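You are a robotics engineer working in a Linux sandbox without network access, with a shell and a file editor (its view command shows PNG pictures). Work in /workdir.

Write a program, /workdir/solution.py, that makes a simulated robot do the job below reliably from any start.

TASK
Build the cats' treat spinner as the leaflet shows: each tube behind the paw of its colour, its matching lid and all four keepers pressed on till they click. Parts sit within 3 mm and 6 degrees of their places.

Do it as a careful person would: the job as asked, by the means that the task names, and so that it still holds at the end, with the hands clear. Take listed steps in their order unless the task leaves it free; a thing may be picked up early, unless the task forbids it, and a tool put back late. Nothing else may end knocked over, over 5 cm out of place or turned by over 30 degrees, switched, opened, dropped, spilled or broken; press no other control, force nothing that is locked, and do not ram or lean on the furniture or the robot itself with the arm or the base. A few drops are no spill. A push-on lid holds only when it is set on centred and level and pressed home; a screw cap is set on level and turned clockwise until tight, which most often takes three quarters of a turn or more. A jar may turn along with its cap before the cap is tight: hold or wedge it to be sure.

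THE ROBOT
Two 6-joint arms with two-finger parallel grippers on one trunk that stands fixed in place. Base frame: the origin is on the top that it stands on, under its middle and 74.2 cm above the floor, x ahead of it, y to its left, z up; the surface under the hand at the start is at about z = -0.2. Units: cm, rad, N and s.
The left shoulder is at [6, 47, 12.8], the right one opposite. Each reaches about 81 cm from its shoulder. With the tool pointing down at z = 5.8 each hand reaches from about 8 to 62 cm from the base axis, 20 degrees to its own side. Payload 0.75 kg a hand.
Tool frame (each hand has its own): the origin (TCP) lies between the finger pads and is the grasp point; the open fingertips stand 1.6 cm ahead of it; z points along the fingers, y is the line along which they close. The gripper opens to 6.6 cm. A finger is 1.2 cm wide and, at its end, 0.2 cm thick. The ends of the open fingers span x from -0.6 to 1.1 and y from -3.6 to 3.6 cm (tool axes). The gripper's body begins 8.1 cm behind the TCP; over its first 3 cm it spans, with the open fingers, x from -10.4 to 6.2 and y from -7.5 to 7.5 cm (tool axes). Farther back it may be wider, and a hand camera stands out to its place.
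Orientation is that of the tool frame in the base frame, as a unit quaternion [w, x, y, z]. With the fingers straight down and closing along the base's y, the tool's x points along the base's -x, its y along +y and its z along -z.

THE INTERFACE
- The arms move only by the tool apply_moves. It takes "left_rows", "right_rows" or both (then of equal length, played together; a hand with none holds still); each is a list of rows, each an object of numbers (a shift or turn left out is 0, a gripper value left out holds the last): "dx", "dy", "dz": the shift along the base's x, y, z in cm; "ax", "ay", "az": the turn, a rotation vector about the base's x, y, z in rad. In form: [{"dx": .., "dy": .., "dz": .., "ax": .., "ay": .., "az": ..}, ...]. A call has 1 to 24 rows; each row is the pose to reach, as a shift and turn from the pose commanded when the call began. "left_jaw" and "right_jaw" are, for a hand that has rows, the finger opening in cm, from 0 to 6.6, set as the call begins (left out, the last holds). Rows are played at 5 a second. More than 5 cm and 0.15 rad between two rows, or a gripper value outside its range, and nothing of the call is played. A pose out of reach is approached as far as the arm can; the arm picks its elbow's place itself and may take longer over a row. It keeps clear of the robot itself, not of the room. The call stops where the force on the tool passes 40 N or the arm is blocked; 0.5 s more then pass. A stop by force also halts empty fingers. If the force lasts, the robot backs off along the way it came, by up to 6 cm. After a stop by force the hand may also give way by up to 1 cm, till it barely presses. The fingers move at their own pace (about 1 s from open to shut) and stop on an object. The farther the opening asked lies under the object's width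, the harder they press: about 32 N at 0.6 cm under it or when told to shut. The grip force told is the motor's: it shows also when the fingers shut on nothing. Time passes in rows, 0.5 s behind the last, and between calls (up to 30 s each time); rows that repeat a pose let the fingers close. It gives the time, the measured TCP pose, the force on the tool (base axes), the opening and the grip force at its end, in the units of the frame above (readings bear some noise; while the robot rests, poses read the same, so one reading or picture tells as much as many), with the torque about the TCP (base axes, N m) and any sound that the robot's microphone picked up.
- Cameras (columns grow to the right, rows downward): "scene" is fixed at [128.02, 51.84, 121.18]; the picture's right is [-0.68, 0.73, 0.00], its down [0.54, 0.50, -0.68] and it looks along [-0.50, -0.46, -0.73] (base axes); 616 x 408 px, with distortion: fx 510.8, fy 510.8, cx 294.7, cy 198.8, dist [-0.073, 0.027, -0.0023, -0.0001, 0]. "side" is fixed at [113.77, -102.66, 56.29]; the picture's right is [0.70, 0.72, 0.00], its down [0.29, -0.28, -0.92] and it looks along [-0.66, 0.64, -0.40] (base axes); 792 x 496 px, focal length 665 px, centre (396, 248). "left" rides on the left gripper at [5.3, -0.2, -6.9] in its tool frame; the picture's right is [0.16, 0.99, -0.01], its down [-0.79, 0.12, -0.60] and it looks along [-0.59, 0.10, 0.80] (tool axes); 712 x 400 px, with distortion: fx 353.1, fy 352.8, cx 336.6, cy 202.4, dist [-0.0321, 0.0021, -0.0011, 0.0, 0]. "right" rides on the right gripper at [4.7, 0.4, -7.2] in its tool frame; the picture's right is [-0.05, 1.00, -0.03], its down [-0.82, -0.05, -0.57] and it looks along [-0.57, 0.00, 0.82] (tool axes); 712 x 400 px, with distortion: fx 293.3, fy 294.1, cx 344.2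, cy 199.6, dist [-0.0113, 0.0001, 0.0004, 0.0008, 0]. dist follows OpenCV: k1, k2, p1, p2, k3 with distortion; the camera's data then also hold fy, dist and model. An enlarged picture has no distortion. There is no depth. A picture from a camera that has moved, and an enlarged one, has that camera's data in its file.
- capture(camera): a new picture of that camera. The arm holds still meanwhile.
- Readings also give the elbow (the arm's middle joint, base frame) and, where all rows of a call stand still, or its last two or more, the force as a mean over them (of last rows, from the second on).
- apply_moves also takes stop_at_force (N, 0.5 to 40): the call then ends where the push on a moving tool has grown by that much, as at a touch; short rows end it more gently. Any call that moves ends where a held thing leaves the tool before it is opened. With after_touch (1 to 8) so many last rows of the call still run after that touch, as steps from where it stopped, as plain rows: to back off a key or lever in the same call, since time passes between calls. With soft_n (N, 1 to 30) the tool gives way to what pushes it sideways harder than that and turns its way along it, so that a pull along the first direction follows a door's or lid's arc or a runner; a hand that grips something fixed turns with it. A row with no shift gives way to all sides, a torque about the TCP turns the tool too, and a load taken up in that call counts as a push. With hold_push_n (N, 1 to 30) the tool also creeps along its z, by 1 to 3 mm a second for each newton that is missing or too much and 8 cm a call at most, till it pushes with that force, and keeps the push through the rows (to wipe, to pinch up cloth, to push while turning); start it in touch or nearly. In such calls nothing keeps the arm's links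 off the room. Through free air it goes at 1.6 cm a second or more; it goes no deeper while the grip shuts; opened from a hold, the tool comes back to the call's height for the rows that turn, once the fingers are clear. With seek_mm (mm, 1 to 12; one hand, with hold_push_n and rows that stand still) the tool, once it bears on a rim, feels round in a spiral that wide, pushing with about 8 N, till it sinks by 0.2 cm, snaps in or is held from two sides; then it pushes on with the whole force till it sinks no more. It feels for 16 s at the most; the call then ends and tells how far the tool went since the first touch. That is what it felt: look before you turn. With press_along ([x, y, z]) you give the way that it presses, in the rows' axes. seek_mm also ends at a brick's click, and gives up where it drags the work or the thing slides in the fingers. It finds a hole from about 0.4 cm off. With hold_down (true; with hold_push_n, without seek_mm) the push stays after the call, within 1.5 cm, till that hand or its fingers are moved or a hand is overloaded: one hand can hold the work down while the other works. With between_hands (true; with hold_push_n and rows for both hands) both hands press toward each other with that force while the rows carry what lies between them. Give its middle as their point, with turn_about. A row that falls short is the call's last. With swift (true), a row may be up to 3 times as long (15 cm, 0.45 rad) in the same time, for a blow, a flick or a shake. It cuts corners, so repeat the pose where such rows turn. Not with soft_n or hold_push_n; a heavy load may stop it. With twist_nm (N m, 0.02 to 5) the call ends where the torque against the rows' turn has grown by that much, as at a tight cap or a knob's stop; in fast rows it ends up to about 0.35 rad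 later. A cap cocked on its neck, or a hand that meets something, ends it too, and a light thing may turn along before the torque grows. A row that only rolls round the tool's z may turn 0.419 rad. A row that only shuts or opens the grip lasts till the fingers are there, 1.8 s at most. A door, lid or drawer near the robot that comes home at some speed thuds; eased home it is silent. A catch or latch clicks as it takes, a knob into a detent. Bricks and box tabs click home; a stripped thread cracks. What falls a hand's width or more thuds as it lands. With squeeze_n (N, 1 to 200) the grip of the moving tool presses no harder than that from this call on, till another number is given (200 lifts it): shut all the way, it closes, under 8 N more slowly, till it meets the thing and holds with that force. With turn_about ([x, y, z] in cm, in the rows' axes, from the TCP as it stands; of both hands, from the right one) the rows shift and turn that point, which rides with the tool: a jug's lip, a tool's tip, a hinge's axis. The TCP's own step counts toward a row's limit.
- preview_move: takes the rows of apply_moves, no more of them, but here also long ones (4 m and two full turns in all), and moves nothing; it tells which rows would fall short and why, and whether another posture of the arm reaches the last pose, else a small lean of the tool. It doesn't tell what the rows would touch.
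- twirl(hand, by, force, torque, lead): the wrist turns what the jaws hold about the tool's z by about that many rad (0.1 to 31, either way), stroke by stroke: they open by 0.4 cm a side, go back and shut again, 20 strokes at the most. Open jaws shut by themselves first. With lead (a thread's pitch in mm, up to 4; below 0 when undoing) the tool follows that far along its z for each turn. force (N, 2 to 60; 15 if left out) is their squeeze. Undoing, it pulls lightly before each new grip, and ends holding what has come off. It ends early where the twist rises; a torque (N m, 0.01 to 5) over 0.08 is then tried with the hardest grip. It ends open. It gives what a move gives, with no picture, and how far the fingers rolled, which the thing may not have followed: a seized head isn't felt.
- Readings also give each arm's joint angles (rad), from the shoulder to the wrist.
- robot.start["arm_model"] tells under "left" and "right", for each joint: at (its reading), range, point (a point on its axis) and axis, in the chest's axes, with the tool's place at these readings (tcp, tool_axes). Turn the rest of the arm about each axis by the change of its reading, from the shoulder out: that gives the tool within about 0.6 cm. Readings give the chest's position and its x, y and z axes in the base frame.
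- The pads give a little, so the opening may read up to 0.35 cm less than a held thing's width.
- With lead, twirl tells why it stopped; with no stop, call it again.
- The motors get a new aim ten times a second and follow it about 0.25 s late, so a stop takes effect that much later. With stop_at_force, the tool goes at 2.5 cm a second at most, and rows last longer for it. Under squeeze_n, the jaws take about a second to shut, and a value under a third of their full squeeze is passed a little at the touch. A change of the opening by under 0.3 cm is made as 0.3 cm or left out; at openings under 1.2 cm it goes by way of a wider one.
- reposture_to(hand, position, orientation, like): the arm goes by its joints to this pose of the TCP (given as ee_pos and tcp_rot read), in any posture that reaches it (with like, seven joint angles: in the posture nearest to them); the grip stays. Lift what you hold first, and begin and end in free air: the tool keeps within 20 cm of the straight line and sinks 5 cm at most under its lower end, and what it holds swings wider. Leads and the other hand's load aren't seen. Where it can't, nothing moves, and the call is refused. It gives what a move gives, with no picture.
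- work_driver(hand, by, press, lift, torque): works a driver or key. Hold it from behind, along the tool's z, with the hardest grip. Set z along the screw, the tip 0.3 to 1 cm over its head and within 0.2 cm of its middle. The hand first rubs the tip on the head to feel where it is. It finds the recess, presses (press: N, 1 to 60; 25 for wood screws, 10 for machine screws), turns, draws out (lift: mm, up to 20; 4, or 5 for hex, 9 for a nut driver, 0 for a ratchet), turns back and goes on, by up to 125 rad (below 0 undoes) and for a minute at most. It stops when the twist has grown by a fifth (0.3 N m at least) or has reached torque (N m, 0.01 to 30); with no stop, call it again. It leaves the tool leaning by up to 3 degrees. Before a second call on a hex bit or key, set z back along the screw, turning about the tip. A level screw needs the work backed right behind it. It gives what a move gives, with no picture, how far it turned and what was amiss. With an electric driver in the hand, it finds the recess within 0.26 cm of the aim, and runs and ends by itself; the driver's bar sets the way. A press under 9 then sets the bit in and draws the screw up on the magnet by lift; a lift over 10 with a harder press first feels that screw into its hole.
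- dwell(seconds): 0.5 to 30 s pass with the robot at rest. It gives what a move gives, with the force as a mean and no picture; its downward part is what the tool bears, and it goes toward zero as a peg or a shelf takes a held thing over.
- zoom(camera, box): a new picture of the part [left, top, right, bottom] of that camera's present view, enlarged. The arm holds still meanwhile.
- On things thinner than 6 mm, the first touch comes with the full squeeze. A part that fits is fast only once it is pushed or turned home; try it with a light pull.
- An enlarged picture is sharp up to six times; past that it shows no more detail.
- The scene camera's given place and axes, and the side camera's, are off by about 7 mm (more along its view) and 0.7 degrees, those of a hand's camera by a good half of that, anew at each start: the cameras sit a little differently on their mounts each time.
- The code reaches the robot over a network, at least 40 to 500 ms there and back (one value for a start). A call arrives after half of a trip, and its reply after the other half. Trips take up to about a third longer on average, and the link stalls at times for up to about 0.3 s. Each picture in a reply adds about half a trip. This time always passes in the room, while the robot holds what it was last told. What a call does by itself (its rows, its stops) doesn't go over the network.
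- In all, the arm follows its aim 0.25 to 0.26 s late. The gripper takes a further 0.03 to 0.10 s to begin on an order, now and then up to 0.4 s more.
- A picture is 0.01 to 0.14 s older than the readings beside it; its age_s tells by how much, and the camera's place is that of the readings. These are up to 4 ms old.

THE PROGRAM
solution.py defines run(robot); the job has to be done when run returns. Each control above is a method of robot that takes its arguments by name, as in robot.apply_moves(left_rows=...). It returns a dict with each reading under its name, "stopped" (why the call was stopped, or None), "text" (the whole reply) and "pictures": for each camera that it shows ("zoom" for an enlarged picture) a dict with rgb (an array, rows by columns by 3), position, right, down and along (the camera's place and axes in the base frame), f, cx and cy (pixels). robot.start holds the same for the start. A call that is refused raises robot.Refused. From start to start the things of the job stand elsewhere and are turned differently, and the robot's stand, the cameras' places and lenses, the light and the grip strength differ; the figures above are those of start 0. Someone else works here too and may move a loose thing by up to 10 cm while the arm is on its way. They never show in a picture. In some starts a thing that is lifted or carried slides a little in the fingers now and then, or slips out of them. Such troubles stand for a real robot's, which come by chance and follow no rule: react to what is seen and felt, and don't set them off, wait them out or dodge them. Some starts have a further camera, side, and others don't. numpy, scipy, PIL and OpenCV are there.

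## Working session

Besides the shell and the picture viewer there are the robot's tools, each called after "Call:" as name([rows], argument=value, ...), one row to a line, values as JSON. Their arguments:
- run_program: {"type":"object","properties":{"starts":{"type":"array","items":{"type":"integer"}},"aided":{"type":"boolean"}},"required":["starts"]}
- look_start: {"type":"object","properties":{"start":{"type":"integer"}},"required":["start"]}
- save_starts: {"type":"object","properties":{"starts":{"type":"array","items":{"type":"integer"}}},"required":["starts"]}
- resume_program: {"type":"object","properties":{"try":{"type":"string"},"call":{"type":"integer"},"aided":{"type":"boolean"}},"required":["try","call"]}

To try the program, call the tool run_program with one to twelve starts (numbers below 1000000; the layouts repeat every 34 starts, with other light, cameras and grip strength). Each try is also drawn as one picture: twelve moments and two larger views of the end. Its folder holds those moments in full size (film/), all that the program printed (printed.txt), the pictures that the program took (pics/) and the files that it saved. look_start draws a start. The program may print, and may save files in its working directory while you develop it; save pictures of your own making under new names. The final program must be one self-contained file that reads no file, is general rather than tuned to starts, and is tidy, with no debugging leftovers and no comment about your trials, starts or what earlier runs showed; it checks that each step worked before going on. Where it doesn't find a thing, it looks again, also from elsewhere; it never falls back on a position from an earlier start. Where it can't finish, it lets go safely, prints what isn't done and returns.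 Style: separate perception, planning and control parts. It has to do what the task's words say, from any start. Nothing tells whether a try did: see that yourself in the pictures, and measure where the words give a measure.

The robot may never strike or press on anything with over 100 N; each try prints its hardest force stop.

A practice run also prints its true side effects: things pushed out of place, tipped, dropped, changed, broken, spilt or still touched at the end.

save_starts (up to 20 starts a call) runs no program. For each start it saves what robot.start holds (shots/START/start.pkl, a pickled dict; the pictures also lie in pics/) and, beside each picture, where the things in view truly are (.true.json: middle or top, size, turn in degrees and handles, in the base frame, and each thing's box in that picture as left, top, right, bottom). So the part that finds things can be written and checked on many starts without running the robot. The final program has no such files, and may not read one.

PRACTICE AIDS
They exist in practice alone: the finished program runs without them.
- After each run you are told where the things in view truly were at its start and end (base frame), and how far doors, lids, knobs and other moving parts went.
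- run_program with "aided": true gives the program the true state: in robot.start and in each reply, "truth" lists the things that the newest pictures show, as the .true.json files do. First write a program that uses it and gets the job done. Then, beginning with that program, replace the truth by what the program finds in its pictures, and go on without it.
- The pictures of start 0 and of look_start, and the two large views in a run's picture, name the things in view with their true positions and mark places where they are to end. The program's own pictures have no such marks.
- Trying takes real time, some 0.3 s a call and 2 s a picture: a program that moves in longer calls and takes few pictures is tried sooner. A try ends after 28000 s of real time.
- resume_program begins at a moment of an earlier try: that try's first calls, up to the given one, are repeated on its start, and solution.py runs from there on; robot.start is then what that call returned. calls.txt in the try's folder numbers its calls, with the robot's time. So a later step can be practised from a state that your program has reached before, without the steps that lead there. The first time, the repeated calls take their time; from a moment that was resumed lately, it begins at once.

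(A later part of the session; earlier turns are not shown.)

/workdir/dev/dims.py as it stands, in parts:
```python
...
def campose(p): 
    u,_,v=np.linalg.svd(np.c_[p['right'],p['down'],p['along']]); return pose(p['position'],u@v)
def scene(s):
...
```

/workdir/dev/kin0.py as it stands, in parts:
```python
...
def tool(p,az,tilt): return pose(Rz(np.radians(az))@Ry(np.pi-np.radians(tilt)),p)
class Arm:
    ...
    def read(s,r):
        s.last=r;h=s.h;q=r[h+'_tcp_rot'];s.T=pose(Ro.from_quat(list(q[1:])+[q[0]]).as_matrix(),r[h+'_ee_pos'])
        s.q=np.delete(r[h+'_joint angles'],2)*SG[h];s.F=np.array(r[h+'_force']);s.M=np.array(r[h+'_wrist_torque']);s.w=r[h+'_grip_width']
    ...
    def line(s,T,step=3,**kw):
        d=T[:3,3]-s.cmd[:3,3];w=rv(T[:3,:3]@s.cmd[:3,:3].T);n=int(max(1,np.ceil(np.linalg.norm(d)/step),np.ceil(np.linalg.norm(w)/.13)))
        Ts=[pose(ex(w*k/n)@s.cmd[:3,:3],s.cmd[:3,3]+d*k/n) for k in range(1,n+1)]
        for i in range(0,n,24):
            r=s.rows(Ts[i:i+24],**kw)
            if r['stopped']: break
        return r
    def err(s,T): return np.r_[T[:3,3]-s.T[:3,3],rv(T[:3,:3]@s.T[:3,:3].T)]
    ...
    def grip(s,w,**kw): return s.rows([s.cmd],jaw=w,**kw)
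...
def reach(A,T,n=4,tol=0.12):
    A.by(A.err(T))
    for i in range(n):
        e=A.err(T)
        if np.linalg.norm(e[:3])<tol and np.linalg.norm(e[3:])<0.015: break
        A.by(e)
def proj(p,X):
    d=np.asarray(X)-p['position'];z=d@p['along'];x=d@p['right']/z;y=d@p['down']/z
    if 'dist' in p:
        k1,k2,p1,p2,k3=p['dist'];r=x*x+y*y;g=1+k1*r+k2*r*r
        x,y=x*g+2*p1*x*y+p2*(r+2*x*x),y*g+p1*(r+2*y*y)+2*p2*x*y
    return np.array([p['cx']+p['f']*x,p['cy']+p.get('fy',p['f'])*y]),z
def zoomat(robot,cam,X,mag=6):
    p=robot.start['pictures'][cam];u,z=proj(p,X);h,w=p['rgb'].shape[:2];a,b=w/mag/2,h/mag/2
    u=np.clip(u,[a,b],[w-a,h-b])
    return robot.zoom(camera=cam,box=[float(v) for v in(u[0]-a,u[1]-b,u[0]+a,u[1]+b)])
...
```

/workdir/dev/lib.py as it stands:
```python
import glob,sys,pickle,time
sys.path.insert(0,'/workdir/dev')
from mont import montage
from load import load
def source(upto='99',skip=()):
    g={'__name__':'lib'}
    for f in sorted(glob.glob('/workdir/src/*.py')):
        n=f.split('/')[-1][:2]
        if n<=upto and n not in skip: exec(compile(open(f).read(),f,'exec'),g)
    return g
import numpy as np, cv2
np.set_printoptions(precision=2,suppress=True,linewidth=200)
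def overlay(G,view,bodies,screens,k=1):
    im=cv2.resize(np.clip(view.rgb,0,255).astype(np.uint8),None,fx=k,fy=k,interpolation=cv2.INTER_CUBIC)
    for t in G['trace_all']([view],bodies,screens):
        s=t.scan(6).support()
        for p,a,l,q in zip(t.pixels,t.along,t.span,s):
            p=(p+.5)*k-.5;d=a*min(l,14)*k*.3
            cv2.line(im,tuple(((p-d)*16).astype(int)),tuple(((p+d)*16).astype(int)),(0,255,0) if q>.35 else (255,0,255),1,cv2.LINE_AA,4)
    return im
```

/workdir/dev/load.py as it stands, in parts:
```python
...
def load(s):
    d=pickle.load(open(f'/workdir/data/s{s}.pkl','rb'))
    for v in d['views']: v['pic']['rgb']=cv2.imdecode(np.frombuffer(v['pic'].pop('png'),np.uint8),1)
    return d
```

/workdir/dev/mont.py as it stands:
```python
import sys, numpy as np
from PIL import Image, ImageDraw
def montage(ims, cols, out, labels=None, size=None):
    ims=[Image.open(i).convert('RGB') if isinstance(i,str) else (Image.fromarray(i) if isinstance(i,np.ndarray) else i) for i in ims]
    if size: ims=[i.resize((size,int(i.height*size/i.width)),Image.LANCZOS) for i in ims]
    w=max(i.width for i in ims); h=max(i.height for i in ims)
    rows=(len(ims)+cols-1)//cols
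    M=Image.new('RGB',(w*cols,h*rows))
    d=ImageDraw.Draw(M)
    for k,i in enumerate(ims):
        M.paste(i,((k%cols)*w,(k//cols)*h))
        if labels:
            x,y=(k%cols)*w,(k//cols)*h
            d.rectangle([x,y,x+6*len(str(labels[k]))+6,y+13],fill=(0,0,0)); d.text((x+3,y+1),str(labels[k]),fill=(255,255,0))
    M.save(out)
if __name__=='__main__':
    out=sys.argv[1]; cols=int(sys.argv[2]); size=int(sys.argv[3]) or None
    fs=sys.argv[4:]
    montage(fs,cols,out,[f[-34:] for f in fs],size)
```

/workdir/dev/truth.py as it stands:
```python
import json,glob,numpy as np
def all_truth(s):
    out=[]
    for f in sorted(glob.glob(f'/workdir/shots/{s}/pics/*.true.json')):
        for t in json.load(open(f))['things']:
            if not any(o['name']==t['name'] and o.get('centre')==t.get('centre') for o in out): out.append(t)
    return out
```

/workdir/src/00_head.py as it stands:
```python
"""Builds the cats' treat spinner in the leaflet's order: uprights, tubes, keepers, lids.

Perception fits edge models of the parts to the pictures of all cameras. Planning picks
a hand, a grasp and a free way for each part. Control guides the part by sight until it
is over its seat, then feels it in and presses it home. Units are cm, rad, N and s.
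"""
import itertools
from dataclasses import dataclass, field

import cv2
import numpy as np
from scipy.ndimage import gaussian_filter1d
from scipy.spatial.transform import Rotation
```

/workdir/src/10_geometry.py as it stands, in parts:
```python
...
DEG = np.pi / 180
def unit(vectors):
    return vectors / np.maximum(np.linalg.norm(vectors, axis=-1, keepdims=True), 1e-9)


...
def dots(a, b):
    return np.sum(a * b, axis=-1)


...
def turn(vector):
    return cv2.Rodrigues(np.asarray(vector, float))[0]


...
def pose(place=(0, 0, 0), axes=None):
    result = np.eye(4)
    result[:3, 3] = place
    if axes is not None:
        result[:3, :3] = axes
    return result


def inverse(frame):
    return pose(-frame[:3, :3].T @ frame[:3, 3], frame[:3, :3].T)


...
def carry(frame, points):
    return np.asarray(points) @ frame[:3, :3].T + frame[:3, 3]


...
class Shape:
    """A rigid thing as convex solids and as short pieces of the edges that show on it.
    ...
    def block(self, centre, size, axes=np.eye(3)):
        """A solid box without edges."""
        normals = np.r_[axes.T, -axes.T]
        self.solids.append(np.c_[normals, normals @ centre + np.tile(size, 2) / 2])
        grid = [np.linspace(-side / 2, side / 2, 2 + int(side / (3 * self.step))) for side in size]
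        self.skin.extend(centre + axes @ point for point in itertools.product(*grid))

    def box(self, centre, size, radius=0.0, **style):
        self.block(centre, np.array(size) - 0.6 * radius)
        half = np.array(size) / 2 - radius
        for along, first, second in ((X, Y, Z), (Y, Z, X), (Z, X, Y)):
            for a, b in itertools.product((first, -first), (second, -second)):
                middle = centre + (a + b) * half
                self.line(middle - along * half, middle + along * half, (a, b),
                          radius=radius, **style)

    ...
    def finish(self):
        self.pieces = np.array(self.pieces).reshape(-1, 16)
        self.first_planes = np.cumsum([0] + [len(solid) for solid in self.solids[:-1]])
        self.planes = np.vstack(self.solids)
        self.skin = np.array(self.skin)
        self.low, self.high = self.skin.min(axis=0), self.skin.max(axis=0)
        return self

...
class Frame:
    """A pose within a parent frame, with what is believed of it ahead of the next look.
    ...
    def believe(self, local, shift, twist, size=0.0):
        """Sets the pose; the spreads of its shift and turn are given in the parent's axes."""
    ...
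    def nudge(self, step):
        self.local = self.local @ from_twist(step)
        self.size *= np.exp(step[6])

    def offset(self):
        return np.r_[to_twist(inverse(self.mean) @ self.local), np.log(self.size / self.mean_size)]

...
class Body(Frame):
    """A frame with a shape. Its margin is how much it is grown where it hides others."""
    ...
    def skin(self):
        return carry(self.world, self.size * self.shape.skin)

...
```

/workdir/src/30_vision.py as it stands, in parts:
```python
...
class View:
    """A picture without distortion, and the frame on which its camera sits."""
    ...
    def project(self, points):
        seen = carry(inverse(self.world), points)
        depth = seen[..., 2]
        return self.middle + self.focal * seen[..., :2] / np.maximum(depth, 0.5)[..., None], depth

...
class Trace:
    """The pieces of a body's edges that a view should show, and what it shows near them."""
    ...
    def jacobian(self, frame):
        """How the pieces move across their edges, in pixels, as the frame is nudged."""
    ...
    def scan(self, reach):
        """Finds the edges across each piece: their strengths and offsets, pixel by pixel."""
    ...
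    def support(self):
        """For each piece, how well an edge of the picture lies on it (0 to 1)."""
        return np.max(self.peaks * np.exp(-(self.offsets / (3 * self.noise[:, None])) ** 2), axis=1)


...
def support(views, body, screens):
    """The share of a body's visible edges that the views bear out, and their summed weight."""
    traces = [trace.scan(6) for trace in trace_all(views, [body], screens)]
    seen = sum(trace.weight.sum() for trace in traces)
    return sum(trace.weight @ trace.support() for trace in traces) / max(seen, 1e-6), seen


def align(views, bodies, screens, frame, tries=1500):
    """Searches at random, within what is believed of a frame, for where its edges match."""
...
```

View /workdir/view/m1.png

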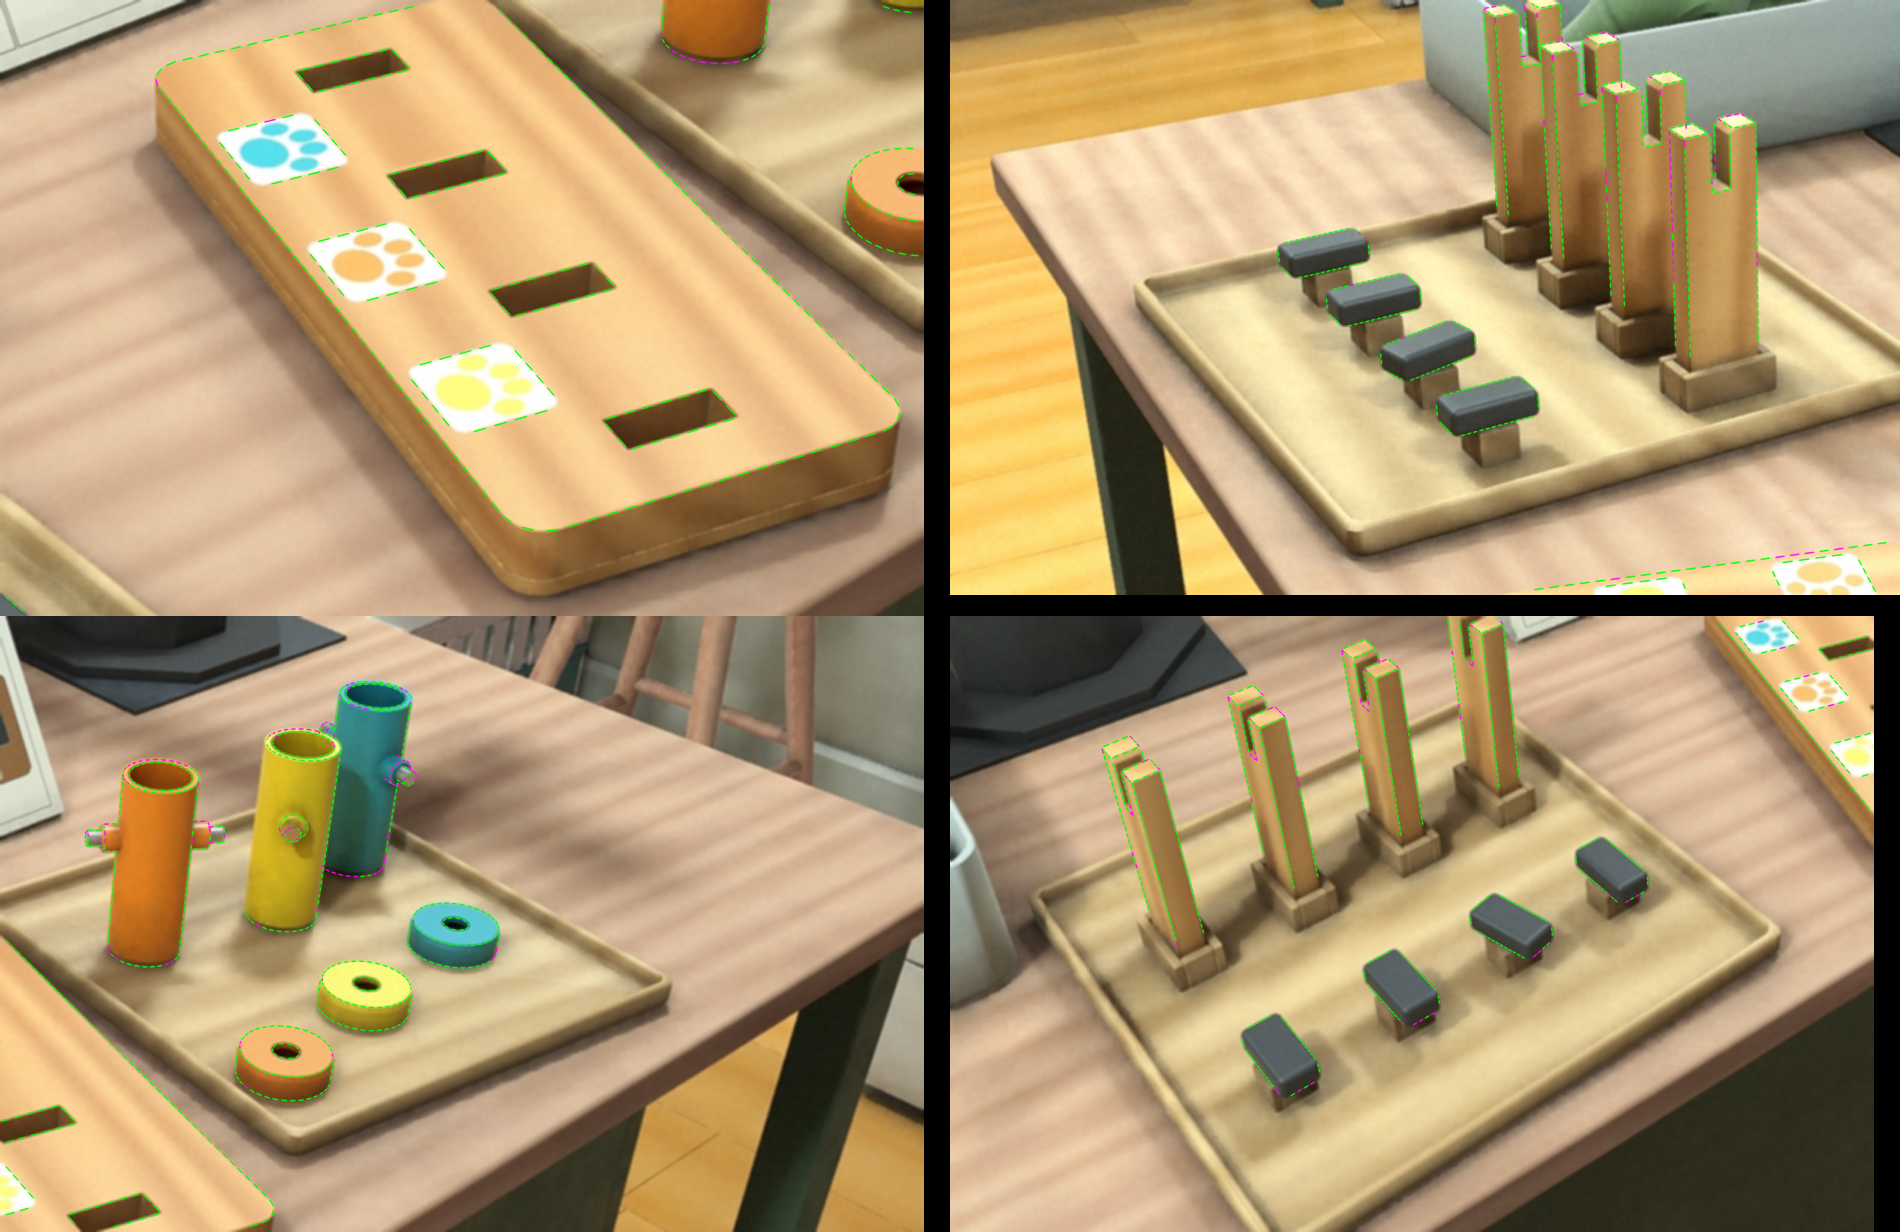

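```bash
cd /workdir/dev; cat > dims2.py <<'E'
from dims import *
from truth import all_truth
for s in [13,14,18,29,32]:
    T=all_truth(s); sc=T[0]['size'][0]/27 if T[0]['name']=='spinner board' else [t for t in T if t['name']=='spinner board'][0]['size'][0]/27
    t=[t for t in T if 'tray' in t['name']][0]; F=pose(t['centre'][:2]+[t['foot_top_z'][0]],turn(Z*(t['yaw']-90)*DEG))
    print(s,np.array(t['size'])/sc,t['yaw'],[(carry(inverse(F),u['centre'][:2]+[u['foot_top_z'][0]])/sc).round(2).tolist() for u in T if u['name'] in('slotted upright','black keeper')] if s in(29,13) else '')
ims=[]
for s in [3,1015]:
    views,bodies,cams=scene(s); d=load(s); lf=[t for t in d['start']['truth'] if 'leaf' in t['name']][0]; print(lf,bodies[0].size)
    F=pose(lf['centre'][:2]+[lf['foot_top_z'][0]],turn(Z*(lf['yaw']-90)*DEG))
    for v in(views[3],views[8]):
        im=v.rgb.astype(np.uint8).copy(); w,dp,h=lf['size']
        for x in np.arange(-dp/2,dp/2+.1,dp/6):
            for z in(0,h):
                a,b=v.project(carry(F,[[x,-w/2,z],[x,w/2,z]]))[0].astype(int); cv2.circle(im,tuple(a),2,(255,0,0),-1); cv2.circle(im,tuple(b),2,(255,0,0),-1)
        ims.append(im)
import pickle
for s in [1,7]:
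    d=pickle.load(open(f'../shots/{s}/start.pkl','rb')); p=d['pictures']['scene']
    from kin0 import proj
    xs,ys=np.meshgrid(np.arange(0,80,.2),np.arange(-100,50,.2),indexing='ij')
    u=proj(p,np.stack([xs,ys,xs*0+10],-1))[0]; im=cv2.remap(p['rgb'],u[0].astype('f'),u[1].astype('f'),cv2.INTER_CUBIC); im[::50]=0; im[:,::50]=0; ims.append(im)
montage(ims,2,'/workdir/view/m1.png')
E
python3 dims2.py
```

```text
13 [29.   29.    2.29] 87.0 [[-5.52, -9.56, 0.48], [-5.57, -3.16, 0.48], [-5.52, 3.25, 0.48], [-5.57, 9.64, 0.48], [5.95, -9.53, 0.57], [5.99, -3.13, 0.57], [5.94, 3.27, 0.57], [6.16, 11.88, 0.48]]
14 [29.03 29.03  2.35] 88.0 
18 [29.03 29.03  2.32] 90.0 
29 [29.03 29.03  2.32] 90.0 [[-5.61, -9.58, 0.58], [-5.52, -3.19, 0.58], [-5.52, 3.19, 0.58], [-5.52, 9.58, 0.58], [5.9, -9.68, 0.68], [6.0, -3.19, 0.68], [6.0, 3.19, 0.68], [6.0, 9.58, 0.68]]
32 [30.07 30.07  1.48] 95.0 
{'name': 'treat spinner leaflet', 'centre': [15.8, 1.5, 12.6], 'size': [40.9, 18.8, 25.9], 'yaw': 91.0, 'tilt': 0, 'foot_top_z': [-0.3, 25.6]} 1.0740740762873129
{'name': 'treat spinner leaflet', 'centre': [17.2, -14.8, 12.4], 'size': [41.7, 19.1, 26.4], 'yaw': 91.0, 'tilt': 0, 'foot_top_z': [-0.8, 25.6]} 1.0333333348884943
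```

View /workdir/view/m1.png

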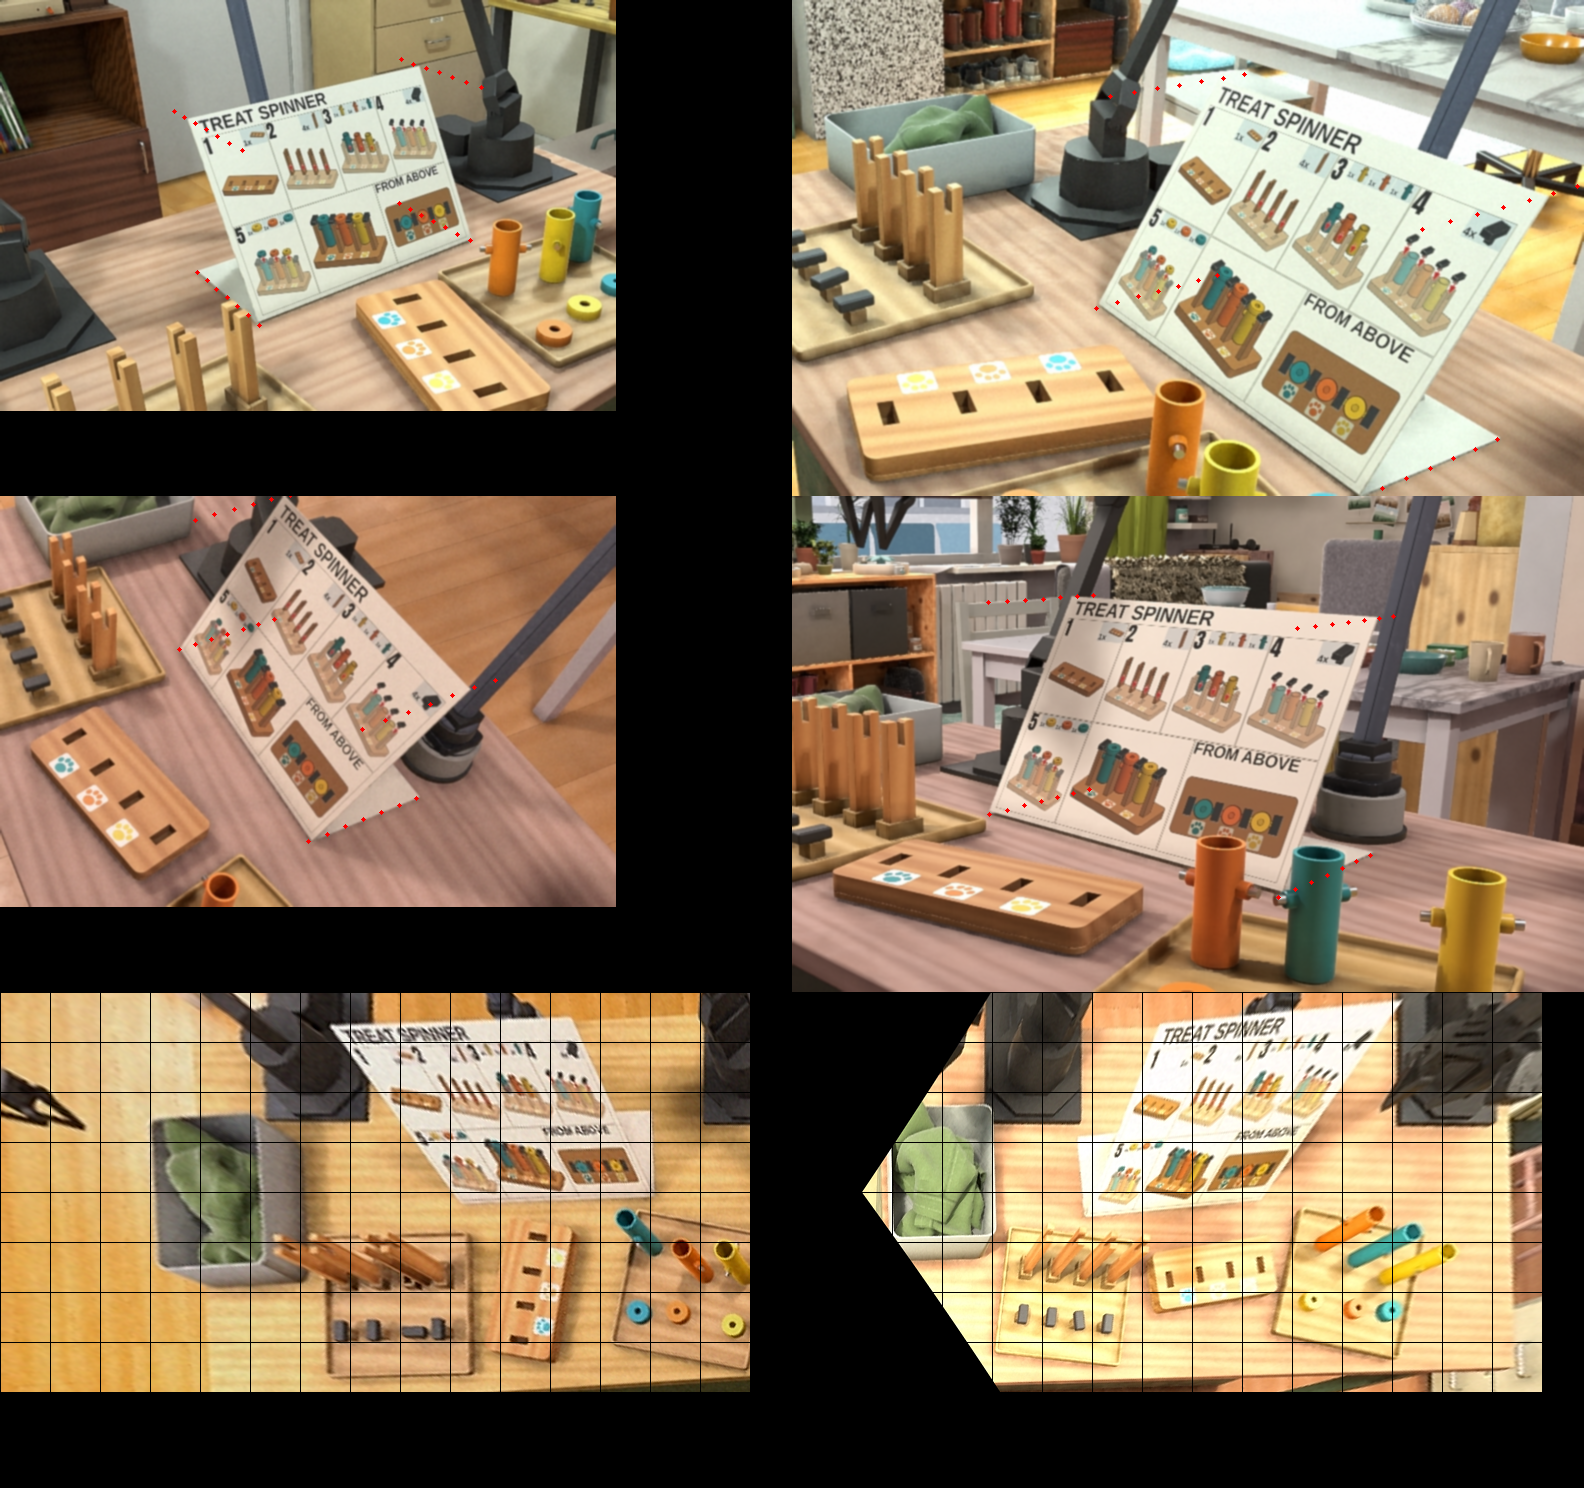

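```bash
cd /workdir; cat > solution.py <<'E'
import sys; sys.path.insert(0,'/workdir/dev')
from kin0 import *
import cv2
from mont import montage
def run(robot):
    sys.stdout=open('log.txt','w',1)
    A=Arm(robot,'right'); C=robot.start['pictures']['side']['position']; ims=[]
    P=np.array([45,-70,42.]); d=(C-P)/np.linalg.norm(C-P); s=np.cross([0,0,1],d); s/=np.linalg.norm(s); up=np.cross(d,s)
    A.line(tool([40,-70,36],-20,40))
    for R,off,w,ax in [(np.c_[-d,s,-up],0,4,(1,2)),(np.c_[-s,-d,-up],0,4,(0,2)),(np.c_[-up,s,d],0,4,(1,0))]:
        T=pose(R,P+R[:,2]*6+(d*15 if ax==(1,0) else 0)); A.grip(w); reach(A,T); print(A.err(T),A.w)
        for c,size in [(-4,22),(-10,42)]:
            X=A.T[:3,3]+A.T[:3,2]*c
            p=zoomat(robot,'side',X,792/(665*size/np.linalg.norm(C-X)))['pictures']['zoom']
            im=(255*(p['rgb']/255)**.6).astype(np.uint8)
            for i in range(-12,13):
                for j in range(-26,12):
                    q=np.zeros(3);q[ax[0]]=i;q[ax[1]]=j
                    if ax==(1,0): q[2]=-6
                    u=proj(p,A.T[:3,:3]@q+A.T[:3,3])[0]
                    cv2.circle(im,tuple(u.round().astype(int)),2 if i%5==0 and j%5==0 else 1,(255,0,0) if i==0 or j==0 else (0,255,0) if i%5==0 or j%5==0 else (0,100,255),-1)
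            ims.append(im)
    montage(ims,2,'/workdir/view/m1.png')
E
```

```text
(no output)
```

Call:
run_program(starts=[0], aided=true)

```text
start 0: the program ran to its end; ended at 24 s after 24 calls; force stops 0; side effects: none; picture: runs/008_start0/film.png
truly, at the start (base frame, cm): spinner board middle [50.0, -9.1, 1.0], turned 90.0 degrees; slotted upright middle [53.3, -47.0, 6.4], turned -83.0 degrees; slotted upright middle [51.1, -38.6, 6.4], turned -85.0 degrees; slotted upright middle [51.9, -35.0, 6.4], turned -83.0 degrees; slotted upright middle [51.1, -28.9, 6.4], turned -83.0 degrees; treat tube middle [52.8, 24.2, 5.0], turned -78.0 degrees; treat tube middle [48.6, 15.5, 5.0], turned 90.0 degrees; treat tube middle [48.6, 30.9, 5.0], turned 7.0 degrees; black keeper middle [64.2, -45.7, 1.7], turned 97.0 degrees; black keeper middle [63.4, -39.7, 1.7], turned 97.0 degrees; black keeper middle [60.1, -35.1, 1.6], turned -160.0 degrees; black keeper middle [62.0, -27.6, 1.7], turned -71.0 degrees; tube lid middle [60.8, 24.6, 0.9], turned 50.0 degrees; tube lid middle [60.6, 17.3, 0.9], turned -59.0 degrees; tube lid middle [58.7, 36.3, 0.9], turned -157.0 degrees; green shorts middle [33.7, -70.2, 3.4], its own corners (two of the hem, then the upper outer ends) [[29.9, -75.2, 0.3], [40.8, -72.8, 0.3], [42.6, -75.0, 2.7], [29.8, -79.5, 0.7]], the middle of its top edge [42.3, -70.7, 4.7], 20% lying open
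truly, at the end (base frame, cm): spinner board middle [50.0, -9.1, 1.0], turned 90.0 degrees; slotted upright middle [53.3, -47.0, 6.4], turned -83.0 degrees; slotted upright middle [51.1, -38.6, 6.4], turned -85.0 degrees; slotted upright middle [51.9, -35.0, 6.4], turned -83.0 degrees; slotted upright middle [51.1, -28.9, 6.4], turned -83.0 degrees; treat tube middle [52.8, 24.2, 5.0], turned -78.0 degrees; treat tube middle [48.6, 15.5, 5.0], turned 90.0 degrees; treat tube middle [48.6, 30.9, 5.0], turned 7.0 degrees; black keeper middle [64.2, -45.7, 1.7], turned 97.0 degrees; black keeper middle [63.4, -39.7, 1.7], turned 97.0 degrees; black keeper middle [60.1, -35.1, 1.6], turned -160.0 degrees; black keeper middle [62.0, -27.6, 1.7], turned -71.0 degrees; tube lid middle [60.8, 24.6, 0.9], turned 50.0 degrees; tube lid middle [60.6, 17.3, 0.9], turned -59.0 degrees; tube lid middle [58.7, 36.3, 0.9], turned -157.0 degrees; treat spinner leaflet middle [24.1, -15.0, 12.8], turned 79.0 degrees
```

View /workdir/view/m1.png

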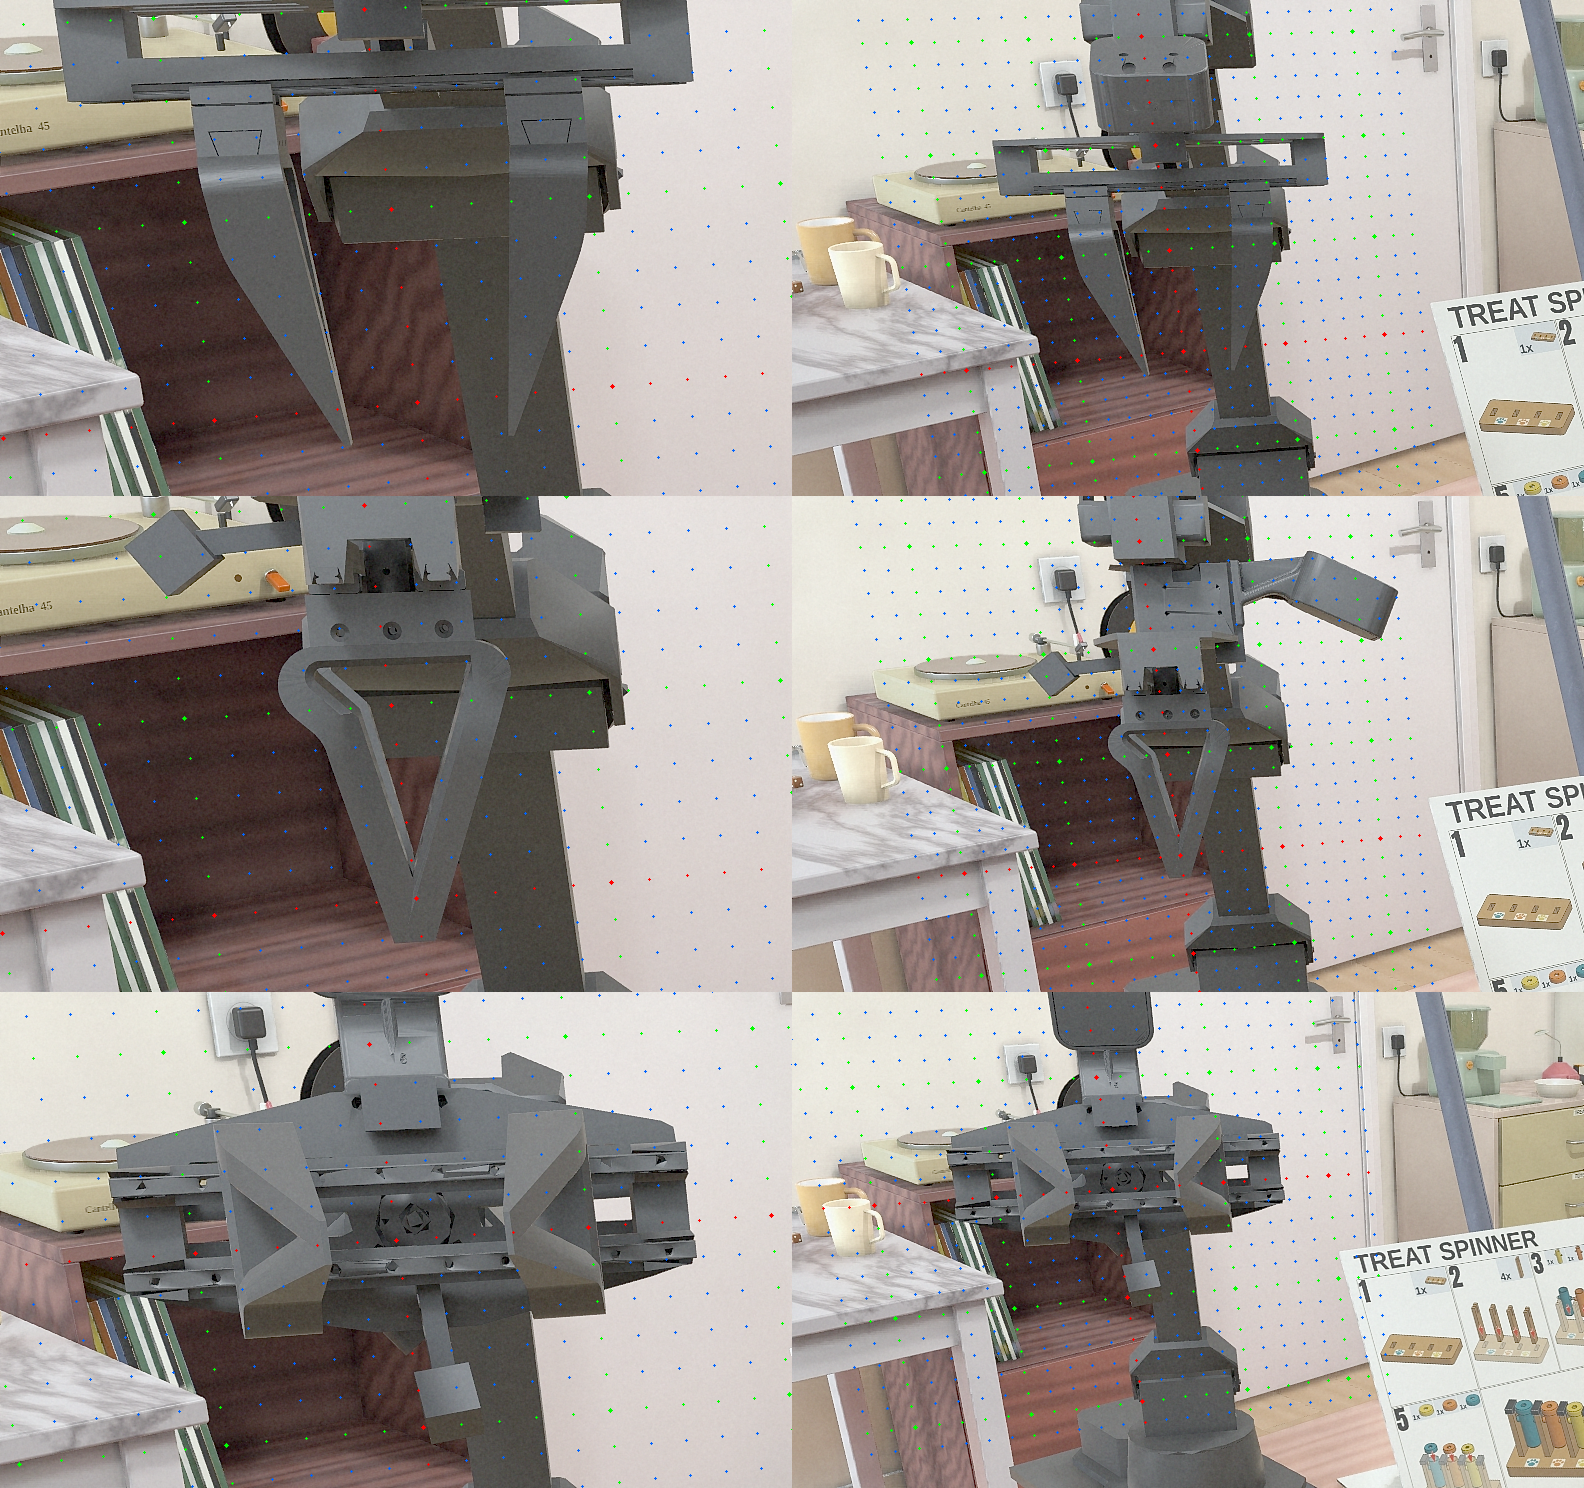

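```bash
cd /workdir; python3 - <<'E'
p='src/10_geometry.py'; s=open(p).read()
s=s.replace('''    def box(self, centre, size, radius=0.0, **style):''','''    def hull(self, corners):
        """A convex solid without edges."""
        hull = ConvexHull(corners)
        self.solids.append(np.unique(hull.equations.round(6), axis=0) * (1, 1, 1, -1))
        self.skin.extend(np.array(corners, float))

    def box(self, centre, size, radius=0.0, **style):''')
open(p,'w').write(s)
p='src/00_head.py'; s=open(p).read()
s=s.replace("from scipy.spatial.transform","from scipy.spatial import ConvexHull\nfrom scipy.spatial.transform")
open(p,'w').write(s)
E
cd dev; cat > dims3.py <<'E'
from dims import *
FD=dict(tx=.55,ty=.0,th=.2,ox=2.0,oy=2.5,ix=-2.85,iy=.66)
def finger(d,sg):
    s=Shape('dark',.25); m=np.array([1,sg,1])
    a=np.array([d['tx'],d['ty']+d['th'],1.6])*m; b=np.array([d['ox'],d['oy'],-3.4])*m
    s.line(a,a+(b-a)*.7,(unit(X+.3*Z),unit(Y*sg+.45*Z)))
    c=np.array([-d['tx'],d['ty'],1.6])*m; e=np.array([d['ix'],d['iy'],-5.2])*m
    s.line(c,c+(e-c)*.6,(unit(-X+.3*Z),-Y*sg))
    s.line(c,c*(-1,1,1),(Z,-Y*sg),step=.15)
    s.line(c*(-1,1,1),a,(Z,X),step=.1)
    s.block((0,sg*3,-5),(.1,.1,.1))
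    return s.finish()
def toolpose(r,h):
    q=r[h+'_tcp_rot']; return pose(r[h+'_ee_pos'],Rotation.from_quat(q[1:]+q[:1]).as_matrix())
def hand(d,h):
    V=[v for v in d['views'] if v['tag']=='jaw' and v['cam']==h][1:]
    root=Frame(); lens=Frame(parent=root); lens.believe(inverse(toolpose(V[0]['read'],h))@campose(V[0]['pic']),.3,.005)
    return lens,[(View(h,v['pic'],lens),[Body('f',finger(FD,sg),pose(Y*sg*v['read'][h+'_grip_width']/2),root) for sg in(1,-1)]) for v in V]
if __name__=='__main__':
    H=[hand(load(s),h) for s in[7,3,35,107,1015,2022] for h in('left','right')]
    for lens,VB in H:
        for _ in range(2): align([VB[1][0]],VB[1][1],[],lens)
    keys=list(FD)
    for width in [10,8,6,4,3,2,2,1.5,1.5,1.5]:
        n=len(keys)+7*len(H); A=np.zeros((n,n)); g=np.zeros(n); A[:7,:7]=np.diag(1/np.array([.1,.1,.1,.003,.3,.003,.3])**2)
        for i,(lens,VB) in enumerate(H):
            sl=slice(len(keys)+7*i,len(keys)+7*i+7); P=np.linalg.inv(lens.cov); A[sl,sl]+=P; g[sl]-=P@lens.offset()
            for v,bs in VB:
                for b,sg in zip(bs,(1,-1)):
                    b.shape=finger(FD,sg); t=Trace(v,b,[]).scan(int(3*width)); pull=t.peaks/(1+.5*(t.offsets/width/t.noise[:,None])**2)**2; j=pull.argmax(1); r=np.arange(len(j))
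                    J=np.zeros((len(t),n)); J[:,sl]=t.jacobian(lens)
                    for k,nm in enumerate(keys):
                        dP=(finger({**FD,nm:FD[nm]+1e-5},sg).pieces-b.shape.pieces)[t.index]*1e5; J[:,k]=dots(dP[:,:3],t.slope)
                    w=pull[r,j]/t.noise**2; A+=(J.T*w)@J; g+=(J.T*w)@t.offsets[r,j]
        st=np.linalg.solve(A,g)
        for k,nm in enumerate(keys): FD[nm]+=st[k]
        for i,(lens,VB) in enumerate(H): lens.nudge(st[len(keys)+7*i:][:7])
    print({k:round(float(v),3) for k,v in FD.items()})
    for lens,VB in H: print(lens.local[:3,3]-lens.mean[:3,3],lens.offset()[3:6]/DEG,[round(float(support([v],b,[])[0]),2) for v,bs in VB for b in bs])
    pickle.dump([inverse(l.mean)@l.local for l,_ in H],open('/workdir/data/mounts.pkl','wb'))
    montage([overlay(G,*H[i][1][j],[])[60:300] for i,j in[(0,0),(1,2),(4,1),(7,0)]],2,'/workdir/view/m1.png')
E
python3 dims3.py
```

```text
{'tx': 0.491, 'ty': 0.009, 'th': 0.182, 'ox': 1.821, 'oy': 1.815, 'ix': -2.821, 'iy': 0.666}
[-0.34 -0.16  0.38] [-0.73 -0.17  0.1 ] [0.68, 0.46, 0.82, 0.63, 0.68, 0.81]
[ 0.03 -0.01 -0.11] [-0.75 -0.55  0.3 ] [0.37, 0.59, 0.52, 0.74, 0.69, 0.75]
[-0.33  0.34  0.72] [-0.79  0.57  0.18] [0.93, 0.98, 0.99, 0.98, 0.95, 0.93]
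[-0.67  0.19  0.39] [-0.67 -0.26  0.26] [0.82, 0.95, 0.85, 0.98, 0.91, 0.93]
[0.08 0.5  0.23] [-0.59  0.05  0.37] [0.51, 0.62, 0.66, 0.79, 0.69, 0.76]
[-0.15  0.16 -0.13] [-0.98  0.01 -0.29] [0.93, 0.92, 0.88, 0.97, 0.82, 0.92]
[ 0.06  0.39 -0.15] [-0.37  0.21  0.08] [0.91, 0.99, 0.9, 0.99, 0.9, 0.95]
[ 0.17  0.13 -0.19] [-0.36  0.07  0.1 ] [0.7, 0.94, 0.85, 0.98, 0.91, 0.97]
[-0.14 -0.11 -0.64] [-0.57  0.58  0.26] [0.96, 0.92, 0.93, 0.94, 0.96, 0.97]
[-0.2   0.08 -0.05] [-1.15 -0.15  0.36] [0.68, 0.96, 0.88, 0.96, 0.81, 0.95]
[ 0.13  0.18 -0.48] [-0.49 -0.11 -0.19] [0.89, 0.81, 0.92, 0.95, 0.88, 0.93]
[-0.17 -0.33 -0.15] [-0.6  -0.22 -0.01] [0.8, 0.9, 0.73, 0.95, 0.83, 0.97]
```

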